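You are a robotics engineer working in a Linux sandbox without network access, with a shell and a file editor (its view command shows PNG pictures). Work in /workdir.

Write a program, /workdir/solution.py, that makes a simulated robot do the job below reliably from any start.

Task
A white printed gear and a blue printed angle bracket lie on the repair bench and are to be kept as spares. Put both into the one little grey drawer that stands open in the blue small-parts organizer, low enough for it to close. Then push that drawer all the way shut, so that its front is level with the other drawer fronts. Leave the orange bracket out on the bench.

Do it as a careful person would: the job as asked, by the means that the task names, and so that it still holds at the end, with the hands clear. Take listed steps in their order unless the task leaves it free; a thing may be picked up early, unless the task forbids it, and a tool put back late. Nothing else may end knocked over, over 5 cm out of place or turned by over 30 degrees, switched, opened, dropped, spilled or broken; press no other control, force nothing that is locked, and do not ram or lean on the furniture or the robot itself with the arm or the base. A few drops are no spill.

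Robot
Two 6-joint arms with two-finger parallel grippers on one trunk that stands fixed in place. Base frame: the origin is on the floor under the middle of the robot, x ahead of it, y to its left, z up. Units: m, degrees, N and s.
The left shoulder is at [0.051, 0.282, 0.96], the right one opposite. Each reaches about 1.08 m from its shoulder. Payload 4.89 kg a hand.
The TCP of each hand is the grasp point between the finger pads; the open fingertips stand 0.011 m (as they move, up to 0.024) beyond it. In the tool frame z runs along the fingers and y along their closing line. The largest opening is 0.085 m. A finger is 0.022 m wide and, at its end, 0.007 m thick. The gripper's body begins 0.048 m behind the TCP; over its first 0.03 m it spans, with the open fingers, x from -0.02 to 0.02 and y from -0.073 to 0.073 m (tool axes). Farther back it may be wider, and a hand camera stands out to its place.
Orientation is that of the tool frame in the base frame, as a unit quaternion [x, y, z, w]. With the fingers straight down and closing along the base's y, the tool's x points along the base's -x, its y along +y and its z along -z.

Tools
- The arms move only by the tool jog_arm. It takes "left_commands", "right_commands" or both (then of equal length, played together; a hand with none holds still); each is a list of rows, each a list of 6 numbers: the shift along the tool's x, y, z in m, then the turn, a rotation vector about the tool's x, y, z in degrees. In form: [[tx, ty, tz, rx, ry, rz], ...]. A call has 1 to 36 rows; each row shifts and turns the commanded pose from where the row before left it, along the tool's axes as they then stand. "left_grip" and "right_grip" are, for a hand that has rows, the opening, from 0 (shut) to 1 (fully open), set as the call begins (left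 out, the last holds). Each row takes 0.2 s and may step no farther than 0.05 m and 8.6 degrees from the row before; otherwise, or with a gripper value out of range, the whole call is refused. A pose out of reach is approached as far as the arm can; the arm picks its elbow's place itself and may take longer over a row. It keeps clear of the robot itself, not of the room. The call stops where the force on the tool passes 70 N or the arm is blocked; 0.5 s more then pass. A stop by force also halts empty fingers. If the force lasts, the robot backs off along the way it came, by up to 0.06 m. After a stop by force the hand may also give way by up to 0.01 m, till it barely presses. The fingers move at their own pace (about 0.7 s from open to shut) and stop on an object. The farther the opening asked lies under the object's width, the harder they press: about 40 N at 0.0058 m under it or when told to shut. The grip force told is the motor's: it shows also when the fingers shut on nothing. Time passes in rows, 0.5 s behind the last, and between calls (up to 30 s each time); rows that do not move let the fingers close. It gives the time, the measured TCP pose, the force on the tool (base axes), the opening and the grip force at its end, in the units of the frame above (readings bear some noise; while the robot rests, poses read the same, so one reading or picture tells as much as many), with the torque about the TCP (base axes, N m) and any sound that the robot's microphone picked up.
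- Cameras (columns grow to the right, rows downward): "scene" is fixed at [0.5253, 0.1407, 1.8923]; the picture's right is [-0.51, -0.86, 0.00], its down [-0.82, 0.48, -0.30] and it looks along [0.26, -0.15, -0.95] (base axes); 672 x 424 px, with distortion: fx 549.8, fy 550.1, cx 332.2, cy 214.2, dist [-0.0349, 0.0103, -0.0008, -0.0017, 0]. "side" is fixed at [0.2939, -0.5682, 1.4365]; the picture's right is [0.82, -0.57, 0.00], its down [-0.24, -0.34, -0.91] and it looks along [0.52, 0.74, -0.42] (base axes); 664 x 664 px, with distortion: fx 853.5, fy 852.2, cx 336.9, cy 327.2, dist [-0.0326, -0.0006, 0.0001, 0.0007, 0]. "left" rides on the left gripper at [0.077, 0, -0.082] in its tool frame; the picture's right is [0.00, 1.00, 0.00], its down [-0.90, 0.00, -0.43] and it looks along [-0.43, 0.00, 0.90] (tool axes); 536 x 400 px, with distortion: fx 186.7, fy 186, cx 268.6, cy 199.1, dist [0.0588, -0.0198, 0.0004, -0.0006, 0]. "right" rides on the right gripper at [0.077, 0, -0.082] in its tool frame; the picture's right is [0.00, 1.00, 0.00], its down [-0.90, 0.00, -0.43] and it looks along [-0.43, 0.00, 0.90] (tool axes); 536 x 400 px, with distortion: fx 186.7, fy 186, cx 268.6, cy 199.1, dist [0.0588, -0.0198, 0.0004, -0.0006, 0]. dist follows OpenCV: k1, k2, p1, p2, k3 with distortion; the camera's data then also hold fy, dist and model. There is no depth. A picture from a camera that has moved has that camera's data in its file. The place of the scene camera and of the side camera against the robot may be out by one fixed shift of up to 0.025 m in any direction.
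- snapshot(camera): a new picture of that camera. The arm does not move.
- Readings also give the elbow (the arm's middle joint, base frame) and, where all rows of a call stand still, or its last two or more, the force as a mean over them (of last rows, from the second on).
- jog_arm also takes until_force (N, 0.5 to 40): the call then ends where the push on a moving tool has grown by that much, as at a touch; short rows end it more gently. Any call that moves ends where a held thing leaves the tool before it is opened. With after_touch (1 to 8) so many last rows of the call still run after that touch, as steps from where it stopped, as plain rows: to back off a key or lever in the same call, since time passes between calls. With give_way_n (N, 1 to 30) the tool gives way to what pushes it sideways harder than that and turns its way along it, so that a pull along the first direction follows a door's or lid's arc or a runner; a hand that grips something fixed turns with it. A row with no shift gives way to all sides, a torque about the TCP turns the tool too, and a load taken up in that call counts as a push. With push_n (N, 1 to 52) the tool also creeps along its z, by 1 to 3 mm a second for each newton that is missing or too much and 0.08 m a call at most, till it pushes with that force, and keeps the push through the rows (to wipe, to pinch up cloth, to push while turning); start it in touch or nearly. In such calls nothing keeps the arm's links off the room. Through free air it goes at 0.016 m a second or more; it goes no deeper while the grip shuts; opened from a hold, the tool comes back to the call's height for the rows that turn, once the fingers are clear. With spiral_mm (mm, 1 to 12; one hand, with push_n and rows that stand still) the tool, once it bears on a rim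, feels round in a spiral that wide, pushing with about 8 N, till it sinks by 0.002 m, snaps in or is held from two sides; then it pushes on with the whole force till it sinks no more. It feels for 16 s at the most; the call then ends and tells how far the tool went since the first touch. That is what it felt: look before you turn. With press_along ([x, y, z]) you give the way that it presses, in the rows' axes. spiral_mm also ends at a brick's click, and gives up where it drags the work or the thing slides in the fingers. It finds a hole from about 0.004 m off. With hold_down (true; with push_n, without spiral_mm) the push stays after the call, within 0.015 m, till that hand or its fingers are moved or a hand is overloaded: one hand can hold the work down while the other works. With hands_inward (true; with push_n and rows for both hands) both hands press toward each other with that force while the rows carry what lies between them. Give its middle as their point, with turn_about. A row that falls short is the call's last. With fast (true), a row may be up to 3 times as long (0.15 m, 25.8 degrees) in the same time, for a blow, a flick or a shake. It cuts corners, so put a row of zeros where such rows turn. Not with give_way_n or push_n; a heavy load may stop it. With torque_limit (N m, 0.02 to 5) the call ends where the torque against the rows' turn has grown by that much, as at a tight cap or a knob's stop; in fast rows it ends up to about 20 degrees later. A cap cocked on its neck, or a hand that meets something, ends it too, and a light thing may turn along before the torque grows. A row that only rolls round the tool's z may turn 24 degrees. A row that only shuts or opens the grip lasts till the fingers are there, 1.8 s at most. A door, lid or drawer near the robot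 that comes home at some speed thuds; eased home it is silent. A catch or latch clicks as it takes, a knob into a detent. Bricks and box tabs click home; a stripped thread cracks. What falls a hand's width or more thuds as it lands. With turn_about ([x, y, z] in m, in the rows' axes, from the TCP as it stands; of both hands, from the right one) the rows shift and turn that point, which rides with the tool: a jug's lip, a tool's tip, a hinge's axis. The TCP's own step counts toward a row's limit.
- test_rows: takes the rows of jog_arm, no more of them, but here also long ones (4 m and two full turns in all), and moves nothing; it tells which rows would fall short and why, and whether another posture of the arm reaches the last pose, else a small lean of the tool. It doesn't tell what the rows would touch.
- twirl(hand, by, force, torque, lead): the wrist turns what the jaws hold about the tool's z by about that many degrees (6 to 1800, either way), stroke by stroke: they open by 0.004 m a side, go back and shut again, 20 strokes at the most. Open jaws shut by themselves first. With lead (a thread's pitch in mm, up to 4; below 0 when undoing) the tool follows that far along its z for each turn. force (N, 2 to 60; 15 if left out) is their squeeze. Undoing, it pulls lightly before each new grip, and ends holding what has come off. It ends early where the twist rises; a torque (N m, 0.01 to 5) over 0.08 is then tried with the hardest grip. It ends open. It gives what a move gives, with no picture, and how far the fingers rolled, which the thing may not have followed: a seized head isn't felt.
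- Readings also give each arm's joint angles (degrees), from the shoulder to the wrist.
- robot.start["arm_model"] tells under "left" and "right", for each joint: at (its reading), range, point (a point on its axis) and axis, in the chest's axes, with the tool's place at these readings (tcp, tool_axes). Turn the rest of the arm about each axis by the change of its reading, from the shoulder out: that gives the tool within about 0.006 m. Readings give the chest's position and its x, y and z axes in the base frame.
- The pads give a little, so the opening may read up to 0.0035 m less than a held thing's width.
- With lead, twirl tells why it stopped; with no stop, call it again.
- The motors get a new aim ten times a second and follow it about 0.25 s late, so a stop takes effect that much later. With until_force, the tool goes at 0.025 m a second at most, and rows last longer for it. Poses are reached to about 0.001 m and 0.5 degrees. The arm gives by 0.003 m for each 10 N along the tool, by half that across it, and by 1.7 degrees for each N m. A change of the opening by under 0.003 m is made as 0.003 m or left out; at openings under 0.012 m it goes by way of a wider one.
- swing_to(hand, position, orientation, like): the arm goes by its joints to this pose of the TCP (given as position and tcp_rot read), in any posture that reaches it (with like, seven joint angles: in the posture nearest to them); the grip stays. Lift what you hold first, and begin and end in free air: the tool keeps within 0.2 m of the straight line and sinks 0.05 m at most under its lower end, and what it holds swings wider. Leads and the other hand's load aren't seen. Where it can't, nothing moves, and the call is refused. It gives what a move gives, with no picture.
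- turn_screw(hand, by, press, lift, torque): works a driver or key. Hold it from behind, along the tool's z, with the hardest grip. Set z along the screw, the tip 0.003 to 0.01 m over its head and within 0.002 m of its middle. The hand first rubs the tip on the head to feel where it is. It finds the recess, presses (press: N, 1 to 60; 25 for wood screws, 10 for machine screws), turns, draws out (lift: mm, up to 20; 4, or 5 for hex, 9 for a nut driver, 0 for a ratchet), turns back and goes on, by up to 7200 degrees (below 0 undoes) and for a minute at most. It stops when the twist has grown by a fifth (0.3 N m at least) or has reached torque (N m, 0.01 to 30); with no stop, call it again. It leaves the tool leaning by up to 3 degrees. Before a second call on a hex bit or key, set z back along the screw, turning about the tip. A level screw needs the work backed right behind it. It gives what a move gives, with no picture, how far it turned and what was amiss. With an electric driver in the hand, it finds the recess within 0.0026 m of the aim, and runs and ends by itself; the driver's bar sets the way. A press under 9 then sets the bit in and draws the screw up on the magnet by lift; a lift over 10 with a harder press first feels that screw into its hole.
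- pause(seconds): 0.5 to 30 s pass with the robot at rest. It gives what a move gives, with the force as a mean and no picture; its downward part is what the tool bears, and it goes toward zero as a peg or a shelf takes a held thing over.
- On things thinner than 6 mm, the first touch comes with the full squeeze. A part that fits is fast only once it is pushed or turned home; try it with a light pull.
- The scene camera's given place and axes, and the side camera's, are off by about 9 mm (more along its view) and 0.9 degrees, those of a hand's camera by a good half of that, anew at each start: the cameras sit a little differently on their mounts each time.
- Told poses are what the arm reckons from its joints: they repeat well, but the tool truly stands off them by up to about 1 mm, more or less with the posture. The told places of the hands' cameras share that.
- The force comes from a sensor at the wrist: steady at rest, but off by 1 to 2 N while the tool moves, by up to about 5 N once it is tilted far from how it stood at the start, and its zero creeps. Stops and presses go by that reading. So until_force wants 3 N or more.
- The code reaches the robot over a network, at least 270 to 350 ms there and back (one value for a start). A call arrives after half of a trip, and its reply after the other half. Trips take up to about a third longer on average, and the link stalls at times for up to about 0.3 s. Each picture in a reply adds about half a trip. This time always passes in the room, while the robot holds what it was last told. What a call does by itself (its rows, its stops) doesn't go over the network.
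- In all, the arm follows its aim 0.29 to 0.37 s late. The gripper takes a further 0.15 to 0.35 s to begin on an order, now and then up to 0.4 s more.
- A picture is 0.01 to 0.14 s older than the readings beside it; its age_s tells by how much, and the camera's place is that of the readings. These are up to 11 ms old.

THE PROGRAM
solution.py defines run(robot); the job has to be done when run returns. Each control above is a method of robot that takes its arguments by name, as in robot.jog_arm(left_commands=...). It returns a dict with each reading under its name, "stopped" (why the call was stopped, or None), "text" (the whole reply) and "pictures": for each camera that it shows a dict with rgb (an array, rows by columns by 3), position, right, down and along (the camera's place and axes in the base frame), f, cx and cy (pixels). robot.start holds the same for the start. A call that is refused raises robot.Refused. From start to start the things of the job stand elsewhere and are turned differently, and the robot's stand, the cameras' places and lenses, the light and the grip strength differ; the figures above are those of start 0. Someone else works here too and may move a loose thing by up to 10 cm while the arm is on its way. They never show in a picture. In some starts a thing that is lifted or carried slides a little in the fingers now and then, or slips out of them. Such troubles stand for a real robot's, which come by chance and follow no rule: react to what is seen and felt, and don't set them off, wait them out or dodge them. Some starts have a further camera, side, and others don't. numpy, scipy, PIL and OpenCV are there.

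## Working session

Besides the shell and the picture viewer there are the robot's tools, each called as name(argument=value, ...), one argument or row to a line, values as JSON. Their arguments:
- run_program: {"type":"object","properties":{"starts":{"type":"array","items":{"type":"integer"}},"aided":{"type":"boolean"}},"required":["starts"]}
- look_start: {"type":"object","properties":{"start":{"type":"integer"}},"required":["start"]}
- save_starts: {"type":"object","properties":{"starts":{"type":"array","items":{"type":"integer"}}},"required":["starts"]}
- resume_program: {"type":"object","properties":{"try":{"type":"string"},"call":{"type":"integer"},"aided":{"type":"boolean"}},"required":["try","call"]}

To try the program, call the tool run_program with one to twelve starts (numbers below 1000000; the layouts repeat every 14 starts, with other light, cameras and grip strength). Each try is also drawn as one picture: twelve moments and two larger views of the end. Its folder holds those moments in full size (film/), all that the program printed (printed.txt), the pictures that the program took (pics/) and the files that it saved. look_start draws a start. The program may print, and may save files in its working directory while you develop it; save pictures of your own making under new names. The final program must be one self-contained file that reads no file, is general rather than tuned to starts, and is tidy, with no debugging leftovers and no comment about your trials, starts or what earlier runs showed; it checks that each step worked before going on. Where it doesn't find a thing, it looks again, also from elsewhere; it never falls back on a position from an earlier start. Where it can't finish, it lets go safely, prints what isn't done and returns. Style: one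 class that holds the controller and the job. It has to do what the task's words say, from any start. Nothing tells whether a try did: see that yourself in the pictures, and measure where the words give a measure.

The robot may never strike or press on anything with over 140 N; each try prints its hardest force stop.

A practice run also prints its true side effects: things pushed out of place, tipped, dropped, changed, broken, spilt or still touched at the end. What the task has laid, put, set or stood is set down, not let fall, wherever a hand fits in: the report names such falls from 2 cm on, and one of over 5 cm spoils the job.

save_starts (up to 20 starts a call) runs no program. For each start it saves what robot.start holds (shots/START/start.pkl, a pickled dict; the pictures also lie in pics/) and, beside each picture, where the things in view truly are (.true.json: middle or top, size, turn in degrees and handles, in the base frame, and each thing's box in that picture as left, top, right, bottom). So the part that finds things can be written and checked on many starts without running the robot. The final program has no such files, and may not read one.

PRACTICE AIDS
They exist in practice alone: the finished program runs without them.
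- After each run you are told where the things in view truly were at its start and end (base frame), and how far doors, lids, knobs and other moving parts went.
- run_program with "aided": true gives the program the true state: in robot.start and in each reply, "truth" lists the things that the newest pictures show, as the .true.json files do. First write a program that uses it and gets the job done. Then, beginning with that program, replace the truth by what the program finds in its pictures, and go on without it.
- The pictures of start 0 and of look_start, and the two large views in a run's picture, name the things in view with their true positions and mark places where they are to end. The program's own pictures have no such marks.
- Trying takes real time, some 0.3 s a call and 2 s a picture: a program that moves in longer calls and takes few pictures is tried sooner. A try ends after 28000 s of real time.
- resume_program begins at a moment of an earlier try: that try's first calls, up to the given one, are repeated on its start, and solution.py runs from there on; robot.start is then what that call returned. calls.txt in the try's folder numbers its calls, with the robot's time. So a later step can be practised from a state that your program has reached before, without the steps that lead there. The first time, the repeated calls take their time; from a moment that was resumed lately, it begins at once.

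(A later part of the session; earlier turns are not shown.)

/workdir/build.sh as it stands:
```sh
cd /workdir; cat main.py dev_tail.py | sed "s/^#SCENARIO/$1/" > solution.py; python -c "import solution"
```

```bash
cd /workdir; ls runs/023_start1009; sed -n 1,200p runs/023_start1009/calls.txt | cut -c1-170 | sed -n 15,75p; grep -il "leant\|thud\|left the tool" runs/023*/*.txt
```

```text
calls.txt
film
film.png
pics
printed.txt
solution.py
15 35.4 s snapshot
16 39.0 s jog_arm
17 39.3 s snapshot
18 50.7 s jog_arm
19 54.9 s jog_arm
20 58.0 s jog_arm
21 58.3 s snapshot
22 60.5 s jog_arm
23 62.9 s jog_arm
24 67.5 s jog_arm
25 71.9 s jog_arm
26 74.8 s jog_arm
27 76.5 s jog_arm
28 78.9 s jog_arm
29 81.2 s jog_arm
30 81.5 s snapshot
31 83.7 s jog_arm
32 83.9 s snapshot
33 85.8 s jog_arm
34 86.1 s snapshot
35 91.3 s jog_arm
36 91.6 s snapshot
37 95.3 s jog_arm
38 95.6 s snapshot
39 97.9 s jog_arm
40 98.3 s snapshot
41 104.5 s jog_arm
42 104.8 s snapshot
43 111.9 s jog_arm
44 115.7 s jog_arm
45 118.8 s jog_arm
46 119.1 s snapshot
47 121.3 s jog_arm
48 123.7 s jog_arm
49 125.6 s jog_arm
50 127.7 s jog_arm
51 127.9 s snapshot
52 131.4 s jog_arm
53 131.7 s snapshot
54 134.0 s jog_arm
55 134.3 s snapshot
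56 140.6 s jog_arm
57 140.9 s snapshot
58 150.9 s jog_arm
59 155.0 s jog_arm
60 158.2 s jog_arm
61 158.5 s snapshot
62 160.6 s jog_arm
63 163.0 s jog_arm
64 167.6 s jog_arm
65 172.4 s jog_arm
66 175.2 s jog_arm
67 177.3 s jog_arm
68 179.9 s jog_arm
69 182.2 s jog_arm
70 182.5 s snapshot
71 186.1 s jog_arm
72 186.4 s snapshot
73 188.7 s jog_arm
74 188.9 s snapshot
75 195.2 s jog_arm
```

View /workdir/runs/023_start1009/film.png

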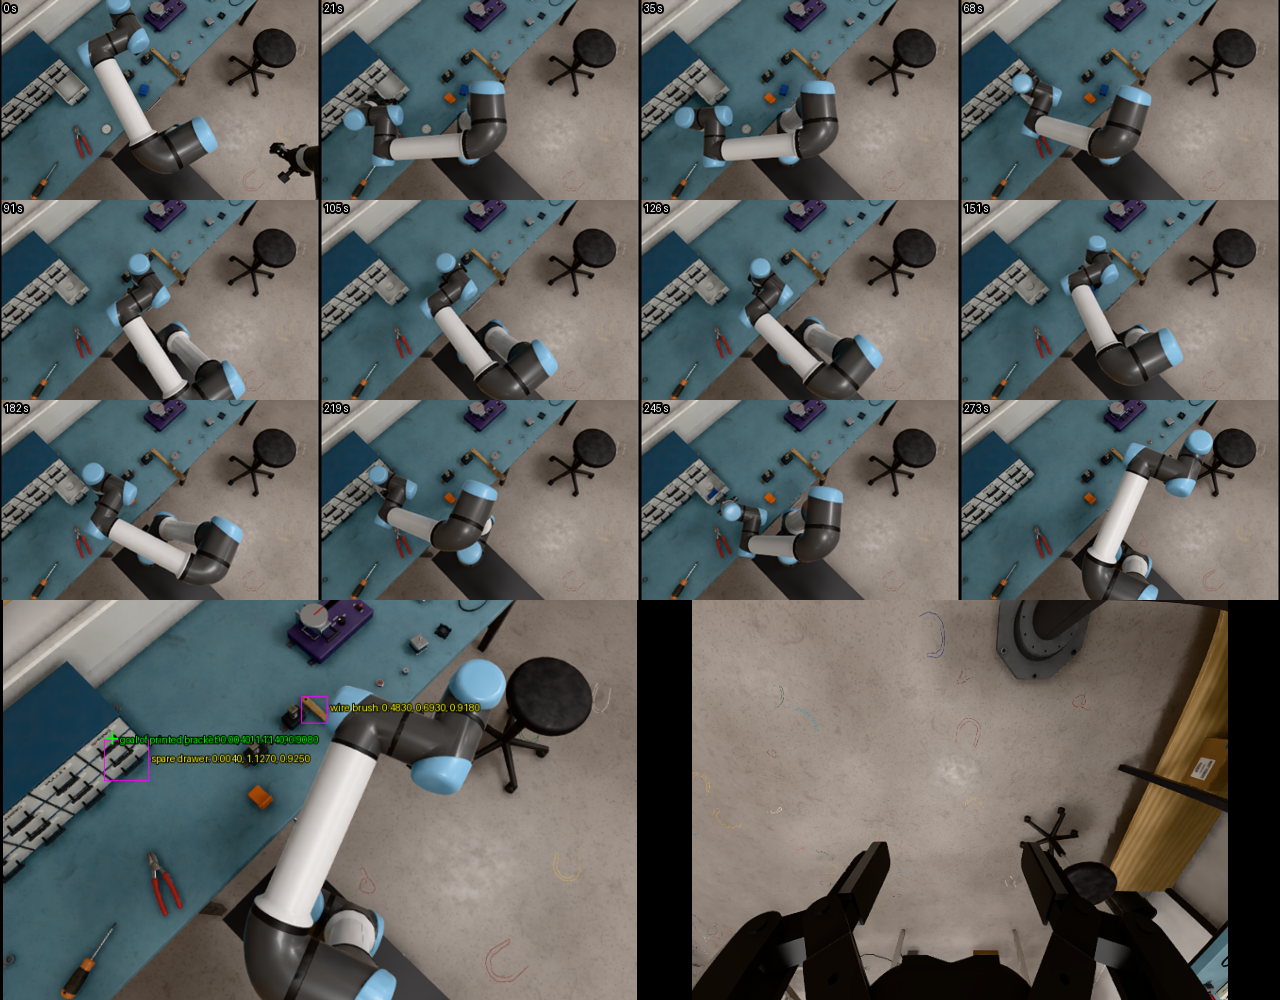

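```bash
cd /workdir; ls runs/023_start1009/pics | grep png | tr '\n' ' '; cat > mont2.py <<'E'
import sys,glob,cv2,numpy as np
run=sys.argv[1]; a,b=int(sys.argv[2]),int(sys.argv[3]); step=int(sys.argv[4]) if len(sys.argv)>4 else 1
fs=[f for f in sorted(glob.glob(f'{run}/pics/*.png')) if a<=int(f.split('/')[-1][:3])<=b][::step]
ims=[]
for f in fs:
    im=cv2.resize(cv2.imread(f),(400,300)); cv2.putText(im,f.split('/')[-1],(5,18),0,0.6,(0,255,255),2); ims.append(im)
while len(ims)%4: ims.append(np.zeros_like(ims[0]))
cv2.imwrite('v/m.png',np.vstack([np.hstack(ims[i:i+4]) for i in range(0,len(ims),4)]))
E
python mont2.py runs/023_start1009 12 27
```

```text
000_left.png 000_right.png 000_scene.png 000_side.png 004_left.png 007_left.png 009_left.png 012_left.png 015_left.png 017_left.png 020_left.png 022_left.png 028_left.png 040_left.png 042_left.png 044_left.png 047_left.png 049_left.png 052_left.png 055_left.png 061_left.png 067_left.png 069_left.png 072_left.png 074_left.png 079_left.png 091_left.png 093_left.png 095_left.png 098_left.png 103_left.png 113_left.png 116_left.png 118_left.png 130_left.png 132_left.png 
```

```bash
cd /workdir; python mont2.py runs/023_start1009 47 118
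```

```text
(no output)
```

View /workdir/v/m.png

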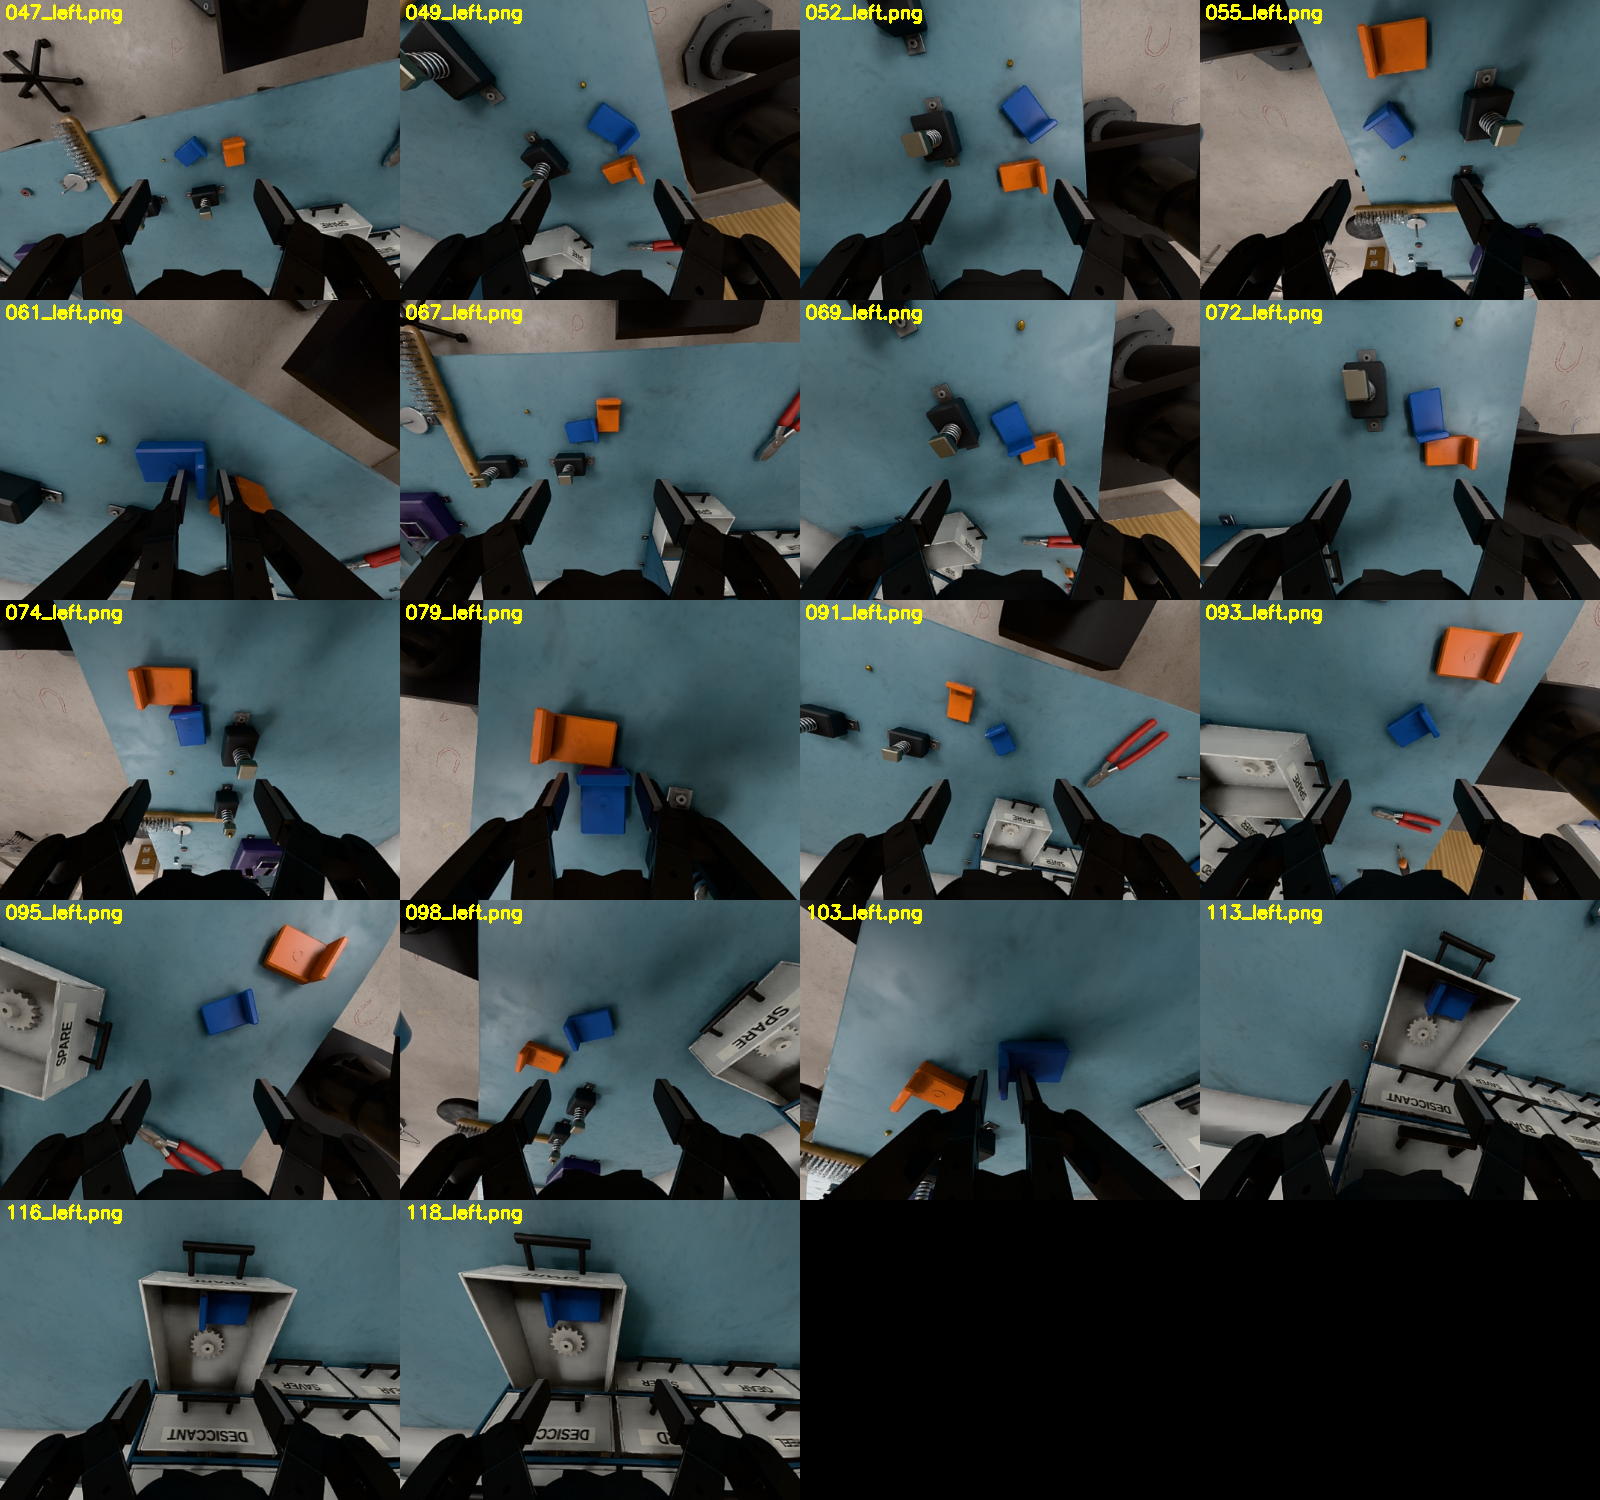

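run_program(
  starts=[1015,1016,1017,1018,1019,1020,1021],
)

```text
start 1015: the program ran to its end; ended at 235 s after 85 calls; force stops 0; side effects: none; picture: runs/024_start1015/film.png
truly, at the start (base frame, m): printed gear middle [0.765, 0.002, 0.909], turned 166.0 degrees; spare compartment top [1.034, -0.054, 0.908], turned -90.0 degrees; printed bracket middle [0.677, -0.371, 0.918], turned -157.0 degrees; spare drawer middle [1.047, -0.054, 0.925], slid to 0.13 (shut 0.0, open 0.16)
truly, at the end (base frame, m): printed gear middle [1.169, -0.054, 0.917], turned 154.0 degrees; spare compartment top [1.164, -0.054, 0.908], turned -90.0 degrees; printed bracket middle [1.111, -0.047, 0.926], turned -91.0 degrees; spare drawer middle [1.177, -0.054, 0.925], slid to -0.0 (shut 0.0, open 0.16); printed bracket middle [0.678, -0.3, 0.918], turned 180.0 degrees; wire brush middle [0.743, -0.533, 0.918], turned 178.0 degrees; cross screwdriver middle [0.75, 0.35, 0.915], turned -75.0 degrees
truly, parts that move: spare drawer slides from 0 (shut) to 160 (open) mm: 130 at the start, -0 to 130 on the way, -0 at the end; spring drawer slides from 0 (shut) to 160 (open) mm: 0 at the start, 0 to 0 on the way, 0 at the end; pulley drawer slides from 0 (shut) to 160 (open) mm: 0 at the start, 0 to 0 on the way, 0 at the end; desiccant drawer slides from 0 (shut) to 160 (open) mm: 0 at the start, 0 to 0 on the way, 0 at the end; board drawer slides from 0 (shut) to 160 (open) mm: 0 at the start, 0 to 0 on the way, 0 at the end; saver drawer slides from 0 (shut) to 160 (open) mm: 0 at the start, 0 to 0 on the way, 0 at the end; bearing drawer slides from 0 (shut) to 160 (open) mm: 0 at the start, 0 to 0 on the way, 0 at the end; thumbwheel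 drawer slides from 0 (shut) to 160 (open) mm: 0 at the start, 0 to 0 on the way, 0 at the end
Done: the gear and the bracket are in the drawer, and it is shut.

start 1016: the program ran to its end; ended at 212 s after 82 calls; force stops 0; side effects: none; picture: runs/024_start1016/film.png
truly, at the start (base frame, m): printed gear middle [0.625, -0.071, 0.909], turned 139.0 degrees; spare compartment top [0.934, -0.004, 0.908], turned -90.0 degrees; printed bracket middle [0.717, -0.164, 0.918], turned -140.0 degrees; spare drawer middle [0.947, -0.004, 0.925], slid to 0.13 (shut 0.0, open 0.16); new brass nozzle middle [0.64, -0.34, 0.904], turned 180.0 degrees; printed bracket middle [0.697, -0.25, 0.918], turned 180.0 degrees; worn brass nozzle middle [0.75, -0.42, 0.974], turned -90.0 degrees; wire brush middle [0.643, -0.483, 0.918], turned 178.0 degrees; pliers middle [0.668, 0.142, 0.908], turned -20.0 degrees; cross screwdriver middle [0.65, 0.4, 0.915], turned -75.0 degrees
truly, at the end (base frame, m): printed gear middle [1.071, -0.004, 0.917], turned 124.0 degrees; spare compartment top [1.064, -0.004, 0.908], turned -90.0 degrees; printed bracket middle [1.015, 0.012, 0.926], turned -91.0 degrees; spare drawer middle [1.077, -0.004, 0.925], slid to -0.0 (shut 0.0, open 0.16); wire brush middle [0.643, -0.483, 0.918], turned 178.0 degrees; cross screwdriver middle [0.65, 0.4, 0.915], turned -75.0 degrees; new brass nozzle middle [0.64, -0.34, 0.904], turned 180.0 degrees; worn brass nozzle middle [0.75, -0.42, 0.974], turned -90.0 degrees; printed bracket middle [0.697, -0.25, 0.918], turned 180.0 degrees; hex key set middle [0.65, 0.65, 0.914], turned -90.0 degrees
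truly, parts that move: spare drawer slides from 0 (shut) to 160 (open) mm: 130 at the start, -0 to 130 on the way, -0 at the end; spring drawer slides from 0 (shut) to 160 (open) mm: 0 at the start, 0 to 0 on the way, 0 at the end; desiccant drawer slides from 0 (shut) to 160 (open) mm: 0 at the start, 0 to 0 on the way, 0 at the end; pulley drawer slides from 0 (shut) to 160 (open) mm: 0 at the start, 0 to 0 on the way, 0 at the end; board drawer slides from 0 (shut) to 160 (open) mm: 0 at the start, 0 to 0 on the way, 0 at the end; saver drawer slides from 0 (shut) to 160 (open) mm: 0 at the start, 0 to 0 on the way, 0 at the end; bearing drawer slides from 0 (shut) to 160 (open) mm: 0 at the start, 0 to 0 on the way, 0 at the end; hot end drawer slides from 0 (shut) to 370 (open) mm: 0 at the start, 0 to 0 on the way, 0 at the end
Done: the gear and the bracket are in the drawer, and it is shut.

start 1017: the program ran to its end; ended at 187 s after 72 calls; force stops 0; side effects: none; picture: runs/024_start1017/film.png
truly, at the start (base frame, m): printed gear middle [0.638, -0.076, 0.909], turned -28.0 degrees; spare compartment top [0.984, -0.054, 0.908], turned -90.0 degrees; printed bracket middle [0.692, -0.161, 0.918], turned -169.0 degrees; spare drawer middle [0.997, -0.054, 0.925], slid to 0.13 (shut 0.0, open 0.16)
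truly, at the end (base frame, m): printed gear middle [1.118, -0.047, 0.917], turned -34.0 degrees; spare compartment top [1.114, -0.054, 0.908], turned -90.0 degrees; printed bracket middle [1.062, -0.039, 0.926], turned -90.0 degrees; spare drawer middle [1.127, -0.054, 0.925], slid to -0.0 (shut 0.0, open 0.16); wire brush middle [0.693, -0.533, 0.918], turned 178.0 degrees; cross screwdriver middle [0.7, 0.35, 0.915], turned -75.0 degrees; printed bracket middle [0.732, -0.3, 0.918], turned 180.0 degrees; hex key set middle [0.7, 0.6, 0.914], turned -90.0 degrees
truly, parts that move: spare drawer slides from 0 (shut) to 160 (open) mm: 130 at the start, -0 to 130 on the way, -0 at the end; spring drawer slides from 0 (shut) to 160 (open) mm: 0 at the start, 0 to 0 on the way, 0 at the end; pulley drawer slides from 0 (shut) to 160 (open) mm: 0 at the start, 0 to 0 on the way, 0 at the end; desiccant drawer slides from 0 (shut) to 160 (open) mm: 0 at the start, 0 to 0 on the way, 0 at the end; board drawer slides from 0 (shut) to 160 (open) mm: 0 at the start, 0 to 0 on the way, 0 at the end; saver drawer slides from 0 (shut) to 160 (open) mm: 0 at the start, 0 to 0 on the way, 0 at the end; bearing drawer slides from 0 (shut) to 160 (open) mm: 0 at the start, 0 to 0 on the way, 0 at the end; thumbwheel drawer slides from 0 (shut) to 160 (open) mm: 0 at the start, 0 to 0 on the way, 0 at the end
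Done: the gear and the bracket are in the drawer, and it is shut.

start 1018: the program ran to its end; ended at 212 s after 79 calls; force stops 0; side effects: none; picture: runs/024_start1018/film.png
truly, at the start (base frame, m): printed gear middle [0.628, -0.05, 0.909], turned -86.0 degrees; spare compartment top [0.984, -0.004, 0.908], turned -90.0 degrees; printed bracket middle [0.742, -0.304, 0.918], turned -79.0 degrees; spare drawer middle [0.997, -0.004, 0.925], slid to 0.13 (shut 0.0, open 0.16); pliers middle [0.718, 0.143, 0.908], turned -20.0 degrees; printed bracket middle [0.661, -0.25, 0.918], turned -180.0 degrees; cross screwdriver middle [0.7, 0.4, 0.915], turned -75.0 degrees
truly, at the end (base frame, m): printed gear middle [1.118, 0.003, 0.917], turned -92.0 degrees; spare compartment top [1.114, -0.004, 0.908], turned -90.0 degrees; printed bracket middle [1.063, 0.005, 0.926], turned -91.0 degrees; spare drawer middle [1.127, -0.004, 0.925], slid to -0.0 (shut 0.0, open 0.16); wire brush middle [0.693, -0.483, 0.918], turned 178.0 degrees; cross screwdriver middle [0.7, 0.4, 0.915], turned -75.0 degrees; new brass nozzle middle [0.69, -0.34, 0.904], turned -180.0 degrees; printed bracket middle [0.661, -0.25, 0.918], turned -180.0 degrees
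truly, parts that move: spare drawer slides from 0 (shut) to 160 (open) mm: 130 at the start, -0 to 130 on the way, -0 at the end; spring drawer slides from 0 (shut) to 160 (open) mm: 0 at the start, 0 to 0 on the way, 0 at the end; pulley drawer slides from 0 (shut) to 160 (open) mm: 0 at the start, 0 to 0 on the way, 0 at the end; desiccant drawer slides from 0 (shut) to 160 (open) mm: 0 at the start, 0 to 0 on the way, 0 at the end; board drawer slides from 0 (shut) to 160 (open) mm: 0 at the start, 0 to 0 on the way, 0 at the end; bearing drawer slides from 0 (shut) to 160 (open) mm: 0 at the start, 0 to 0 on the way, 0 at the end; saver drawer slides from 0 (shut) to 160 (open) mm: 0 at the start, 0 to 0 on the way, 0 at the end; thumbwheel drawer slides from 0 (shut) to 160 (open) mm: 0 at the start, 0 to 0 on the way, 0 at the end
Done: the gear and the bracket are in the drawer, and it is shut.

start 1019: the program ran to its end; ended at 211 s after 79 calls; force stops 0; side effects: none; picture: runs/024_start1019/film.png
truly, at the start (base frame, m): printed gear middle [0.659, -0.075, 0.909], turned 149.0 degrees; spare compartment top [0.984, -0.004, 0.908], turned -90.0 degrees; printed bracket middle [0.754, -0.086, 0.918], turned 157.0 degrees; spare drawer middle [0.997, -0.004, 0.925], slid to 0.13 (shut 0.0, open 0.16); printed bracket middle [0.66, -0.25, 0.918], turned 180.0 degrees; new brass nozzle middle [0.69, -0.34, 0.904], turned 180.0 degrees; pliers middle [0.718, 0.142, 0.908], turned -20.0 degrees; wire brush middle [0.693, -0.483, 0.918], turned 178.0 degrees
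truly, at the end (base frame, m): printed gear middle [1.119, 0.004, 0.917], turned 145.0 degrees; spare compartment top [1.114, -0.004, 0.908], turned -90.0 degrees; printed bracket middle [1.063, -0.021, 0.926], turned 91.0 degrees; spare drawer middle [1.127, -0.004, 0.925], slid to -0.0 (shut 0.0, open 0.16); wire brush middle [0.693, -0.483, 0.918], turned 178.0 degrees; cross screwdriver middle [0.7, 0.4, 0.915], turned -75.0 degrees; new brass nozzle middle [0.69, -0.34, 0.904], turned 180.0 degrees; printed bracket middle [0.66, -0.25, 0.918], turned 180.0 degrees
truly, parts that move: spare drawer slides from 0 (shut) to 160 (open) mm: 130 at the start, -0 to 130 on the way, -0 at the end; spring drawer slides from 0 (shut) to 160 (open) mm: 0 at the start, 0 to 0 on the way, 0 at the end; pulley drawer slides from 0 (shut) to 160 (open) mm: 0 at the start, 0 to 0 on the way, 0 at the end; desiccant drawer slides from 0 (shut) to 160 (open) mm: 0 at the start, 0 to 0 on the way, 0 at the end; board drawer slides from 0 (shut) to 160 (open) mm: 0 at the start, 0 to 0 on the way, 0 at the end; bearing drawer slides from 0 (shut) to 160 (open) mm: 0 at the start, 0 to 0 on the way, 0 at the end; saver drawer slides from 0 (shut) to 160 (open) mm: 0 at the start, 0 to 0 on the way, 0 at the end; thumbwheel drawer slides from 0 (shut) to 160 (open) mm: 0 at the start, 0 to 0 on the way, 0 at the end
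Done: the gear and the bracket are in the drawer, and it is shut.

start 1020: the program ran to its end; ended at 212 s after 79 calls; force stops 0; side effects: none; picture: runs/024_start1020/film.png
truly, at the start (base frame, m): printed gear middle [0.712, -0.177, 0.909], turned -1.0 degrees; spare compartment top [0.984, -0.004, 0.908], turned -90.0 degrees; printed bracket middle [0.622, -0.162, 0.918], turned -63.0 degrees; spare drawer middle [0.997, -0.004, 0.925], slid to 0.13 (shut 0.0, open 0.16); pliers middle [0.718, 0.142, 0.908], turned -20.0 degrees; cross screwdriver middle [0.7, 0.4, 0.915], turned -75.0 degrees; printed bracket middle [0.656, -0.25, 0.918], turned 180.0 degrees
truly, at the end (base frame, m): printed gear middle [1.12, 0.004, 0.917], turned -5.0 degrees; spare compartment top [1.114, -0.004, 0.908], turned -90.0 degrees; printed bracket middle [1.063, 0.004, 0.926], turned -91.0 degrees; spare drawer middle [1.127, -0.004, 0.925], slid to -0.0 (shut 0.0, open 0.16); wire brush middle [0.693, -0.483, 0.918], turned 178.0 degrees; cross screwdriver middle [0.7, 0.4, 0.915], turned -75.0 degrees; new brass nozzle middle [0.69, -0.34, 0.904], turned 180.0 degrees; printed bracket middle [0.656, -0.25, 0.918], turned 180.0 degrees
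truly, parts that move: spare drawer slides from 0 (shut) to 160 (open) mm: 130 at the start, -0 to 130 on the way, -0 at the end; spring drawer slides from 0 (shut) to 160 (open) mm: 0 at the start, 0 to 0 on the way, 0 at the end; pulley drawer slides from 0 (shut) to 160 (open) mm: 0 at the start, 0 to 0 on the way, 0 at the end; desiccant drawer slides from 0 (shut) to 160 (open) mm: 0 at the start, 0 to 0 on the way, 0 at the end; board drawer slides from 0 (shut) to 160 (open) mm: 0 at the start, 0 to 0 on the way, 0 at the end; saver drawer slides from 0 (shut) to 160 (open) mm: 0 at the start, 0 to 0 on the way, 0 at the end; bearing drawer slides from 0 (shut) to 160 (open) mm: 0 at the start, 0 to 0 on the way, 0 at the end; thumbwheel drawer slides from 0 (shut) to 160 (open) mm: 0 at the start, 0 to 0 on the way, 0 at the end
Done: the gear and the bracket are in the drawer, and it is shut.

start 1021: the program ran to its end; ended at 186 s after 72 calls; force stops 0; side effects: none; picture: runs/024_start1021/film.png
truly, at the start (base frame, m): printed gear middle [0.525, 0.568, 0.909], turned 158.0 degrees; spare compartment top [0.663, 0.728, 0.908], turned -45.0 degrees; printed bracket middle [0.494, 0.449, 0.918], turned 46.0 degrees; spare drawer middle [0.672, 0.738, 0.925], slid to 0.13 (shut 0.0, open 0.16); pliers middle [0.372, 0.644, 0.908], turned 25.0 degrees
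truly, at the end (base frame, m): printed gear middle [0.759, 0.825, 0.917], turned 175.0 degrees; spare compartment top [0.755, 0.82, 0.908], turned -45.0 degrees; printed bracket middle [0.732, 0.774, 0.926], turned 136.0 degrees; spare drawer middle [0.764, 0.83, 0.925], slid to -0.0 (shut 0.0, open 0.16); printed bracket middle [0.607, 0.325, 0.918], turned -135.0 degrees; pliers middle [0.372, 0.644, 0.908], turned 25.0 degrees; new brass nozzle middle [0.693, 0.283, 0.904], turned -135.0 degrees
truly, parts that move: spare drawer slides from 0 (shut) to 160 (open) mm: 130 at the start, -0 to 130 on the way, -0 at the end; spring drawer slides from 0 (shut) to 160 (open) mm: 0 at the start, 0 to 0 on the way, 0 at the end; pulley drawer slides from 0 (shut) to 160 (open) mm: 0 at the start, 0 to 0 on the way, 0 at the end; desiccant drawer slides from 0 (shut) to 160 (open) mm: 0 at the start, 0 to 0 on the way, 0 at the end; board drawer slides from 0 (shut) to 160 (open) mm: 0 at the start, 0 to 0 on the way, 0 at the end; saver drawer slides from 0 (shut) to 160 (open) mm: 0 at the start, 0 to 0 on the way, 0 at the end; hot end drawer slides from 0 (shut) to 370 (open) mm: 0 at the start, 0 to 0 on the way, 0 at the end; gear drawer slides from 0 (shut) to 160 (open) mm: 0 at the start, 0 to 0 on the way, 0 at the end
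Done: the gear and the bracket are in the drawer, and it is shut.
```

```bash
cd /workdir; cp main.py main_final1.py; bash build.sh ""
```

```text
(no output)
```

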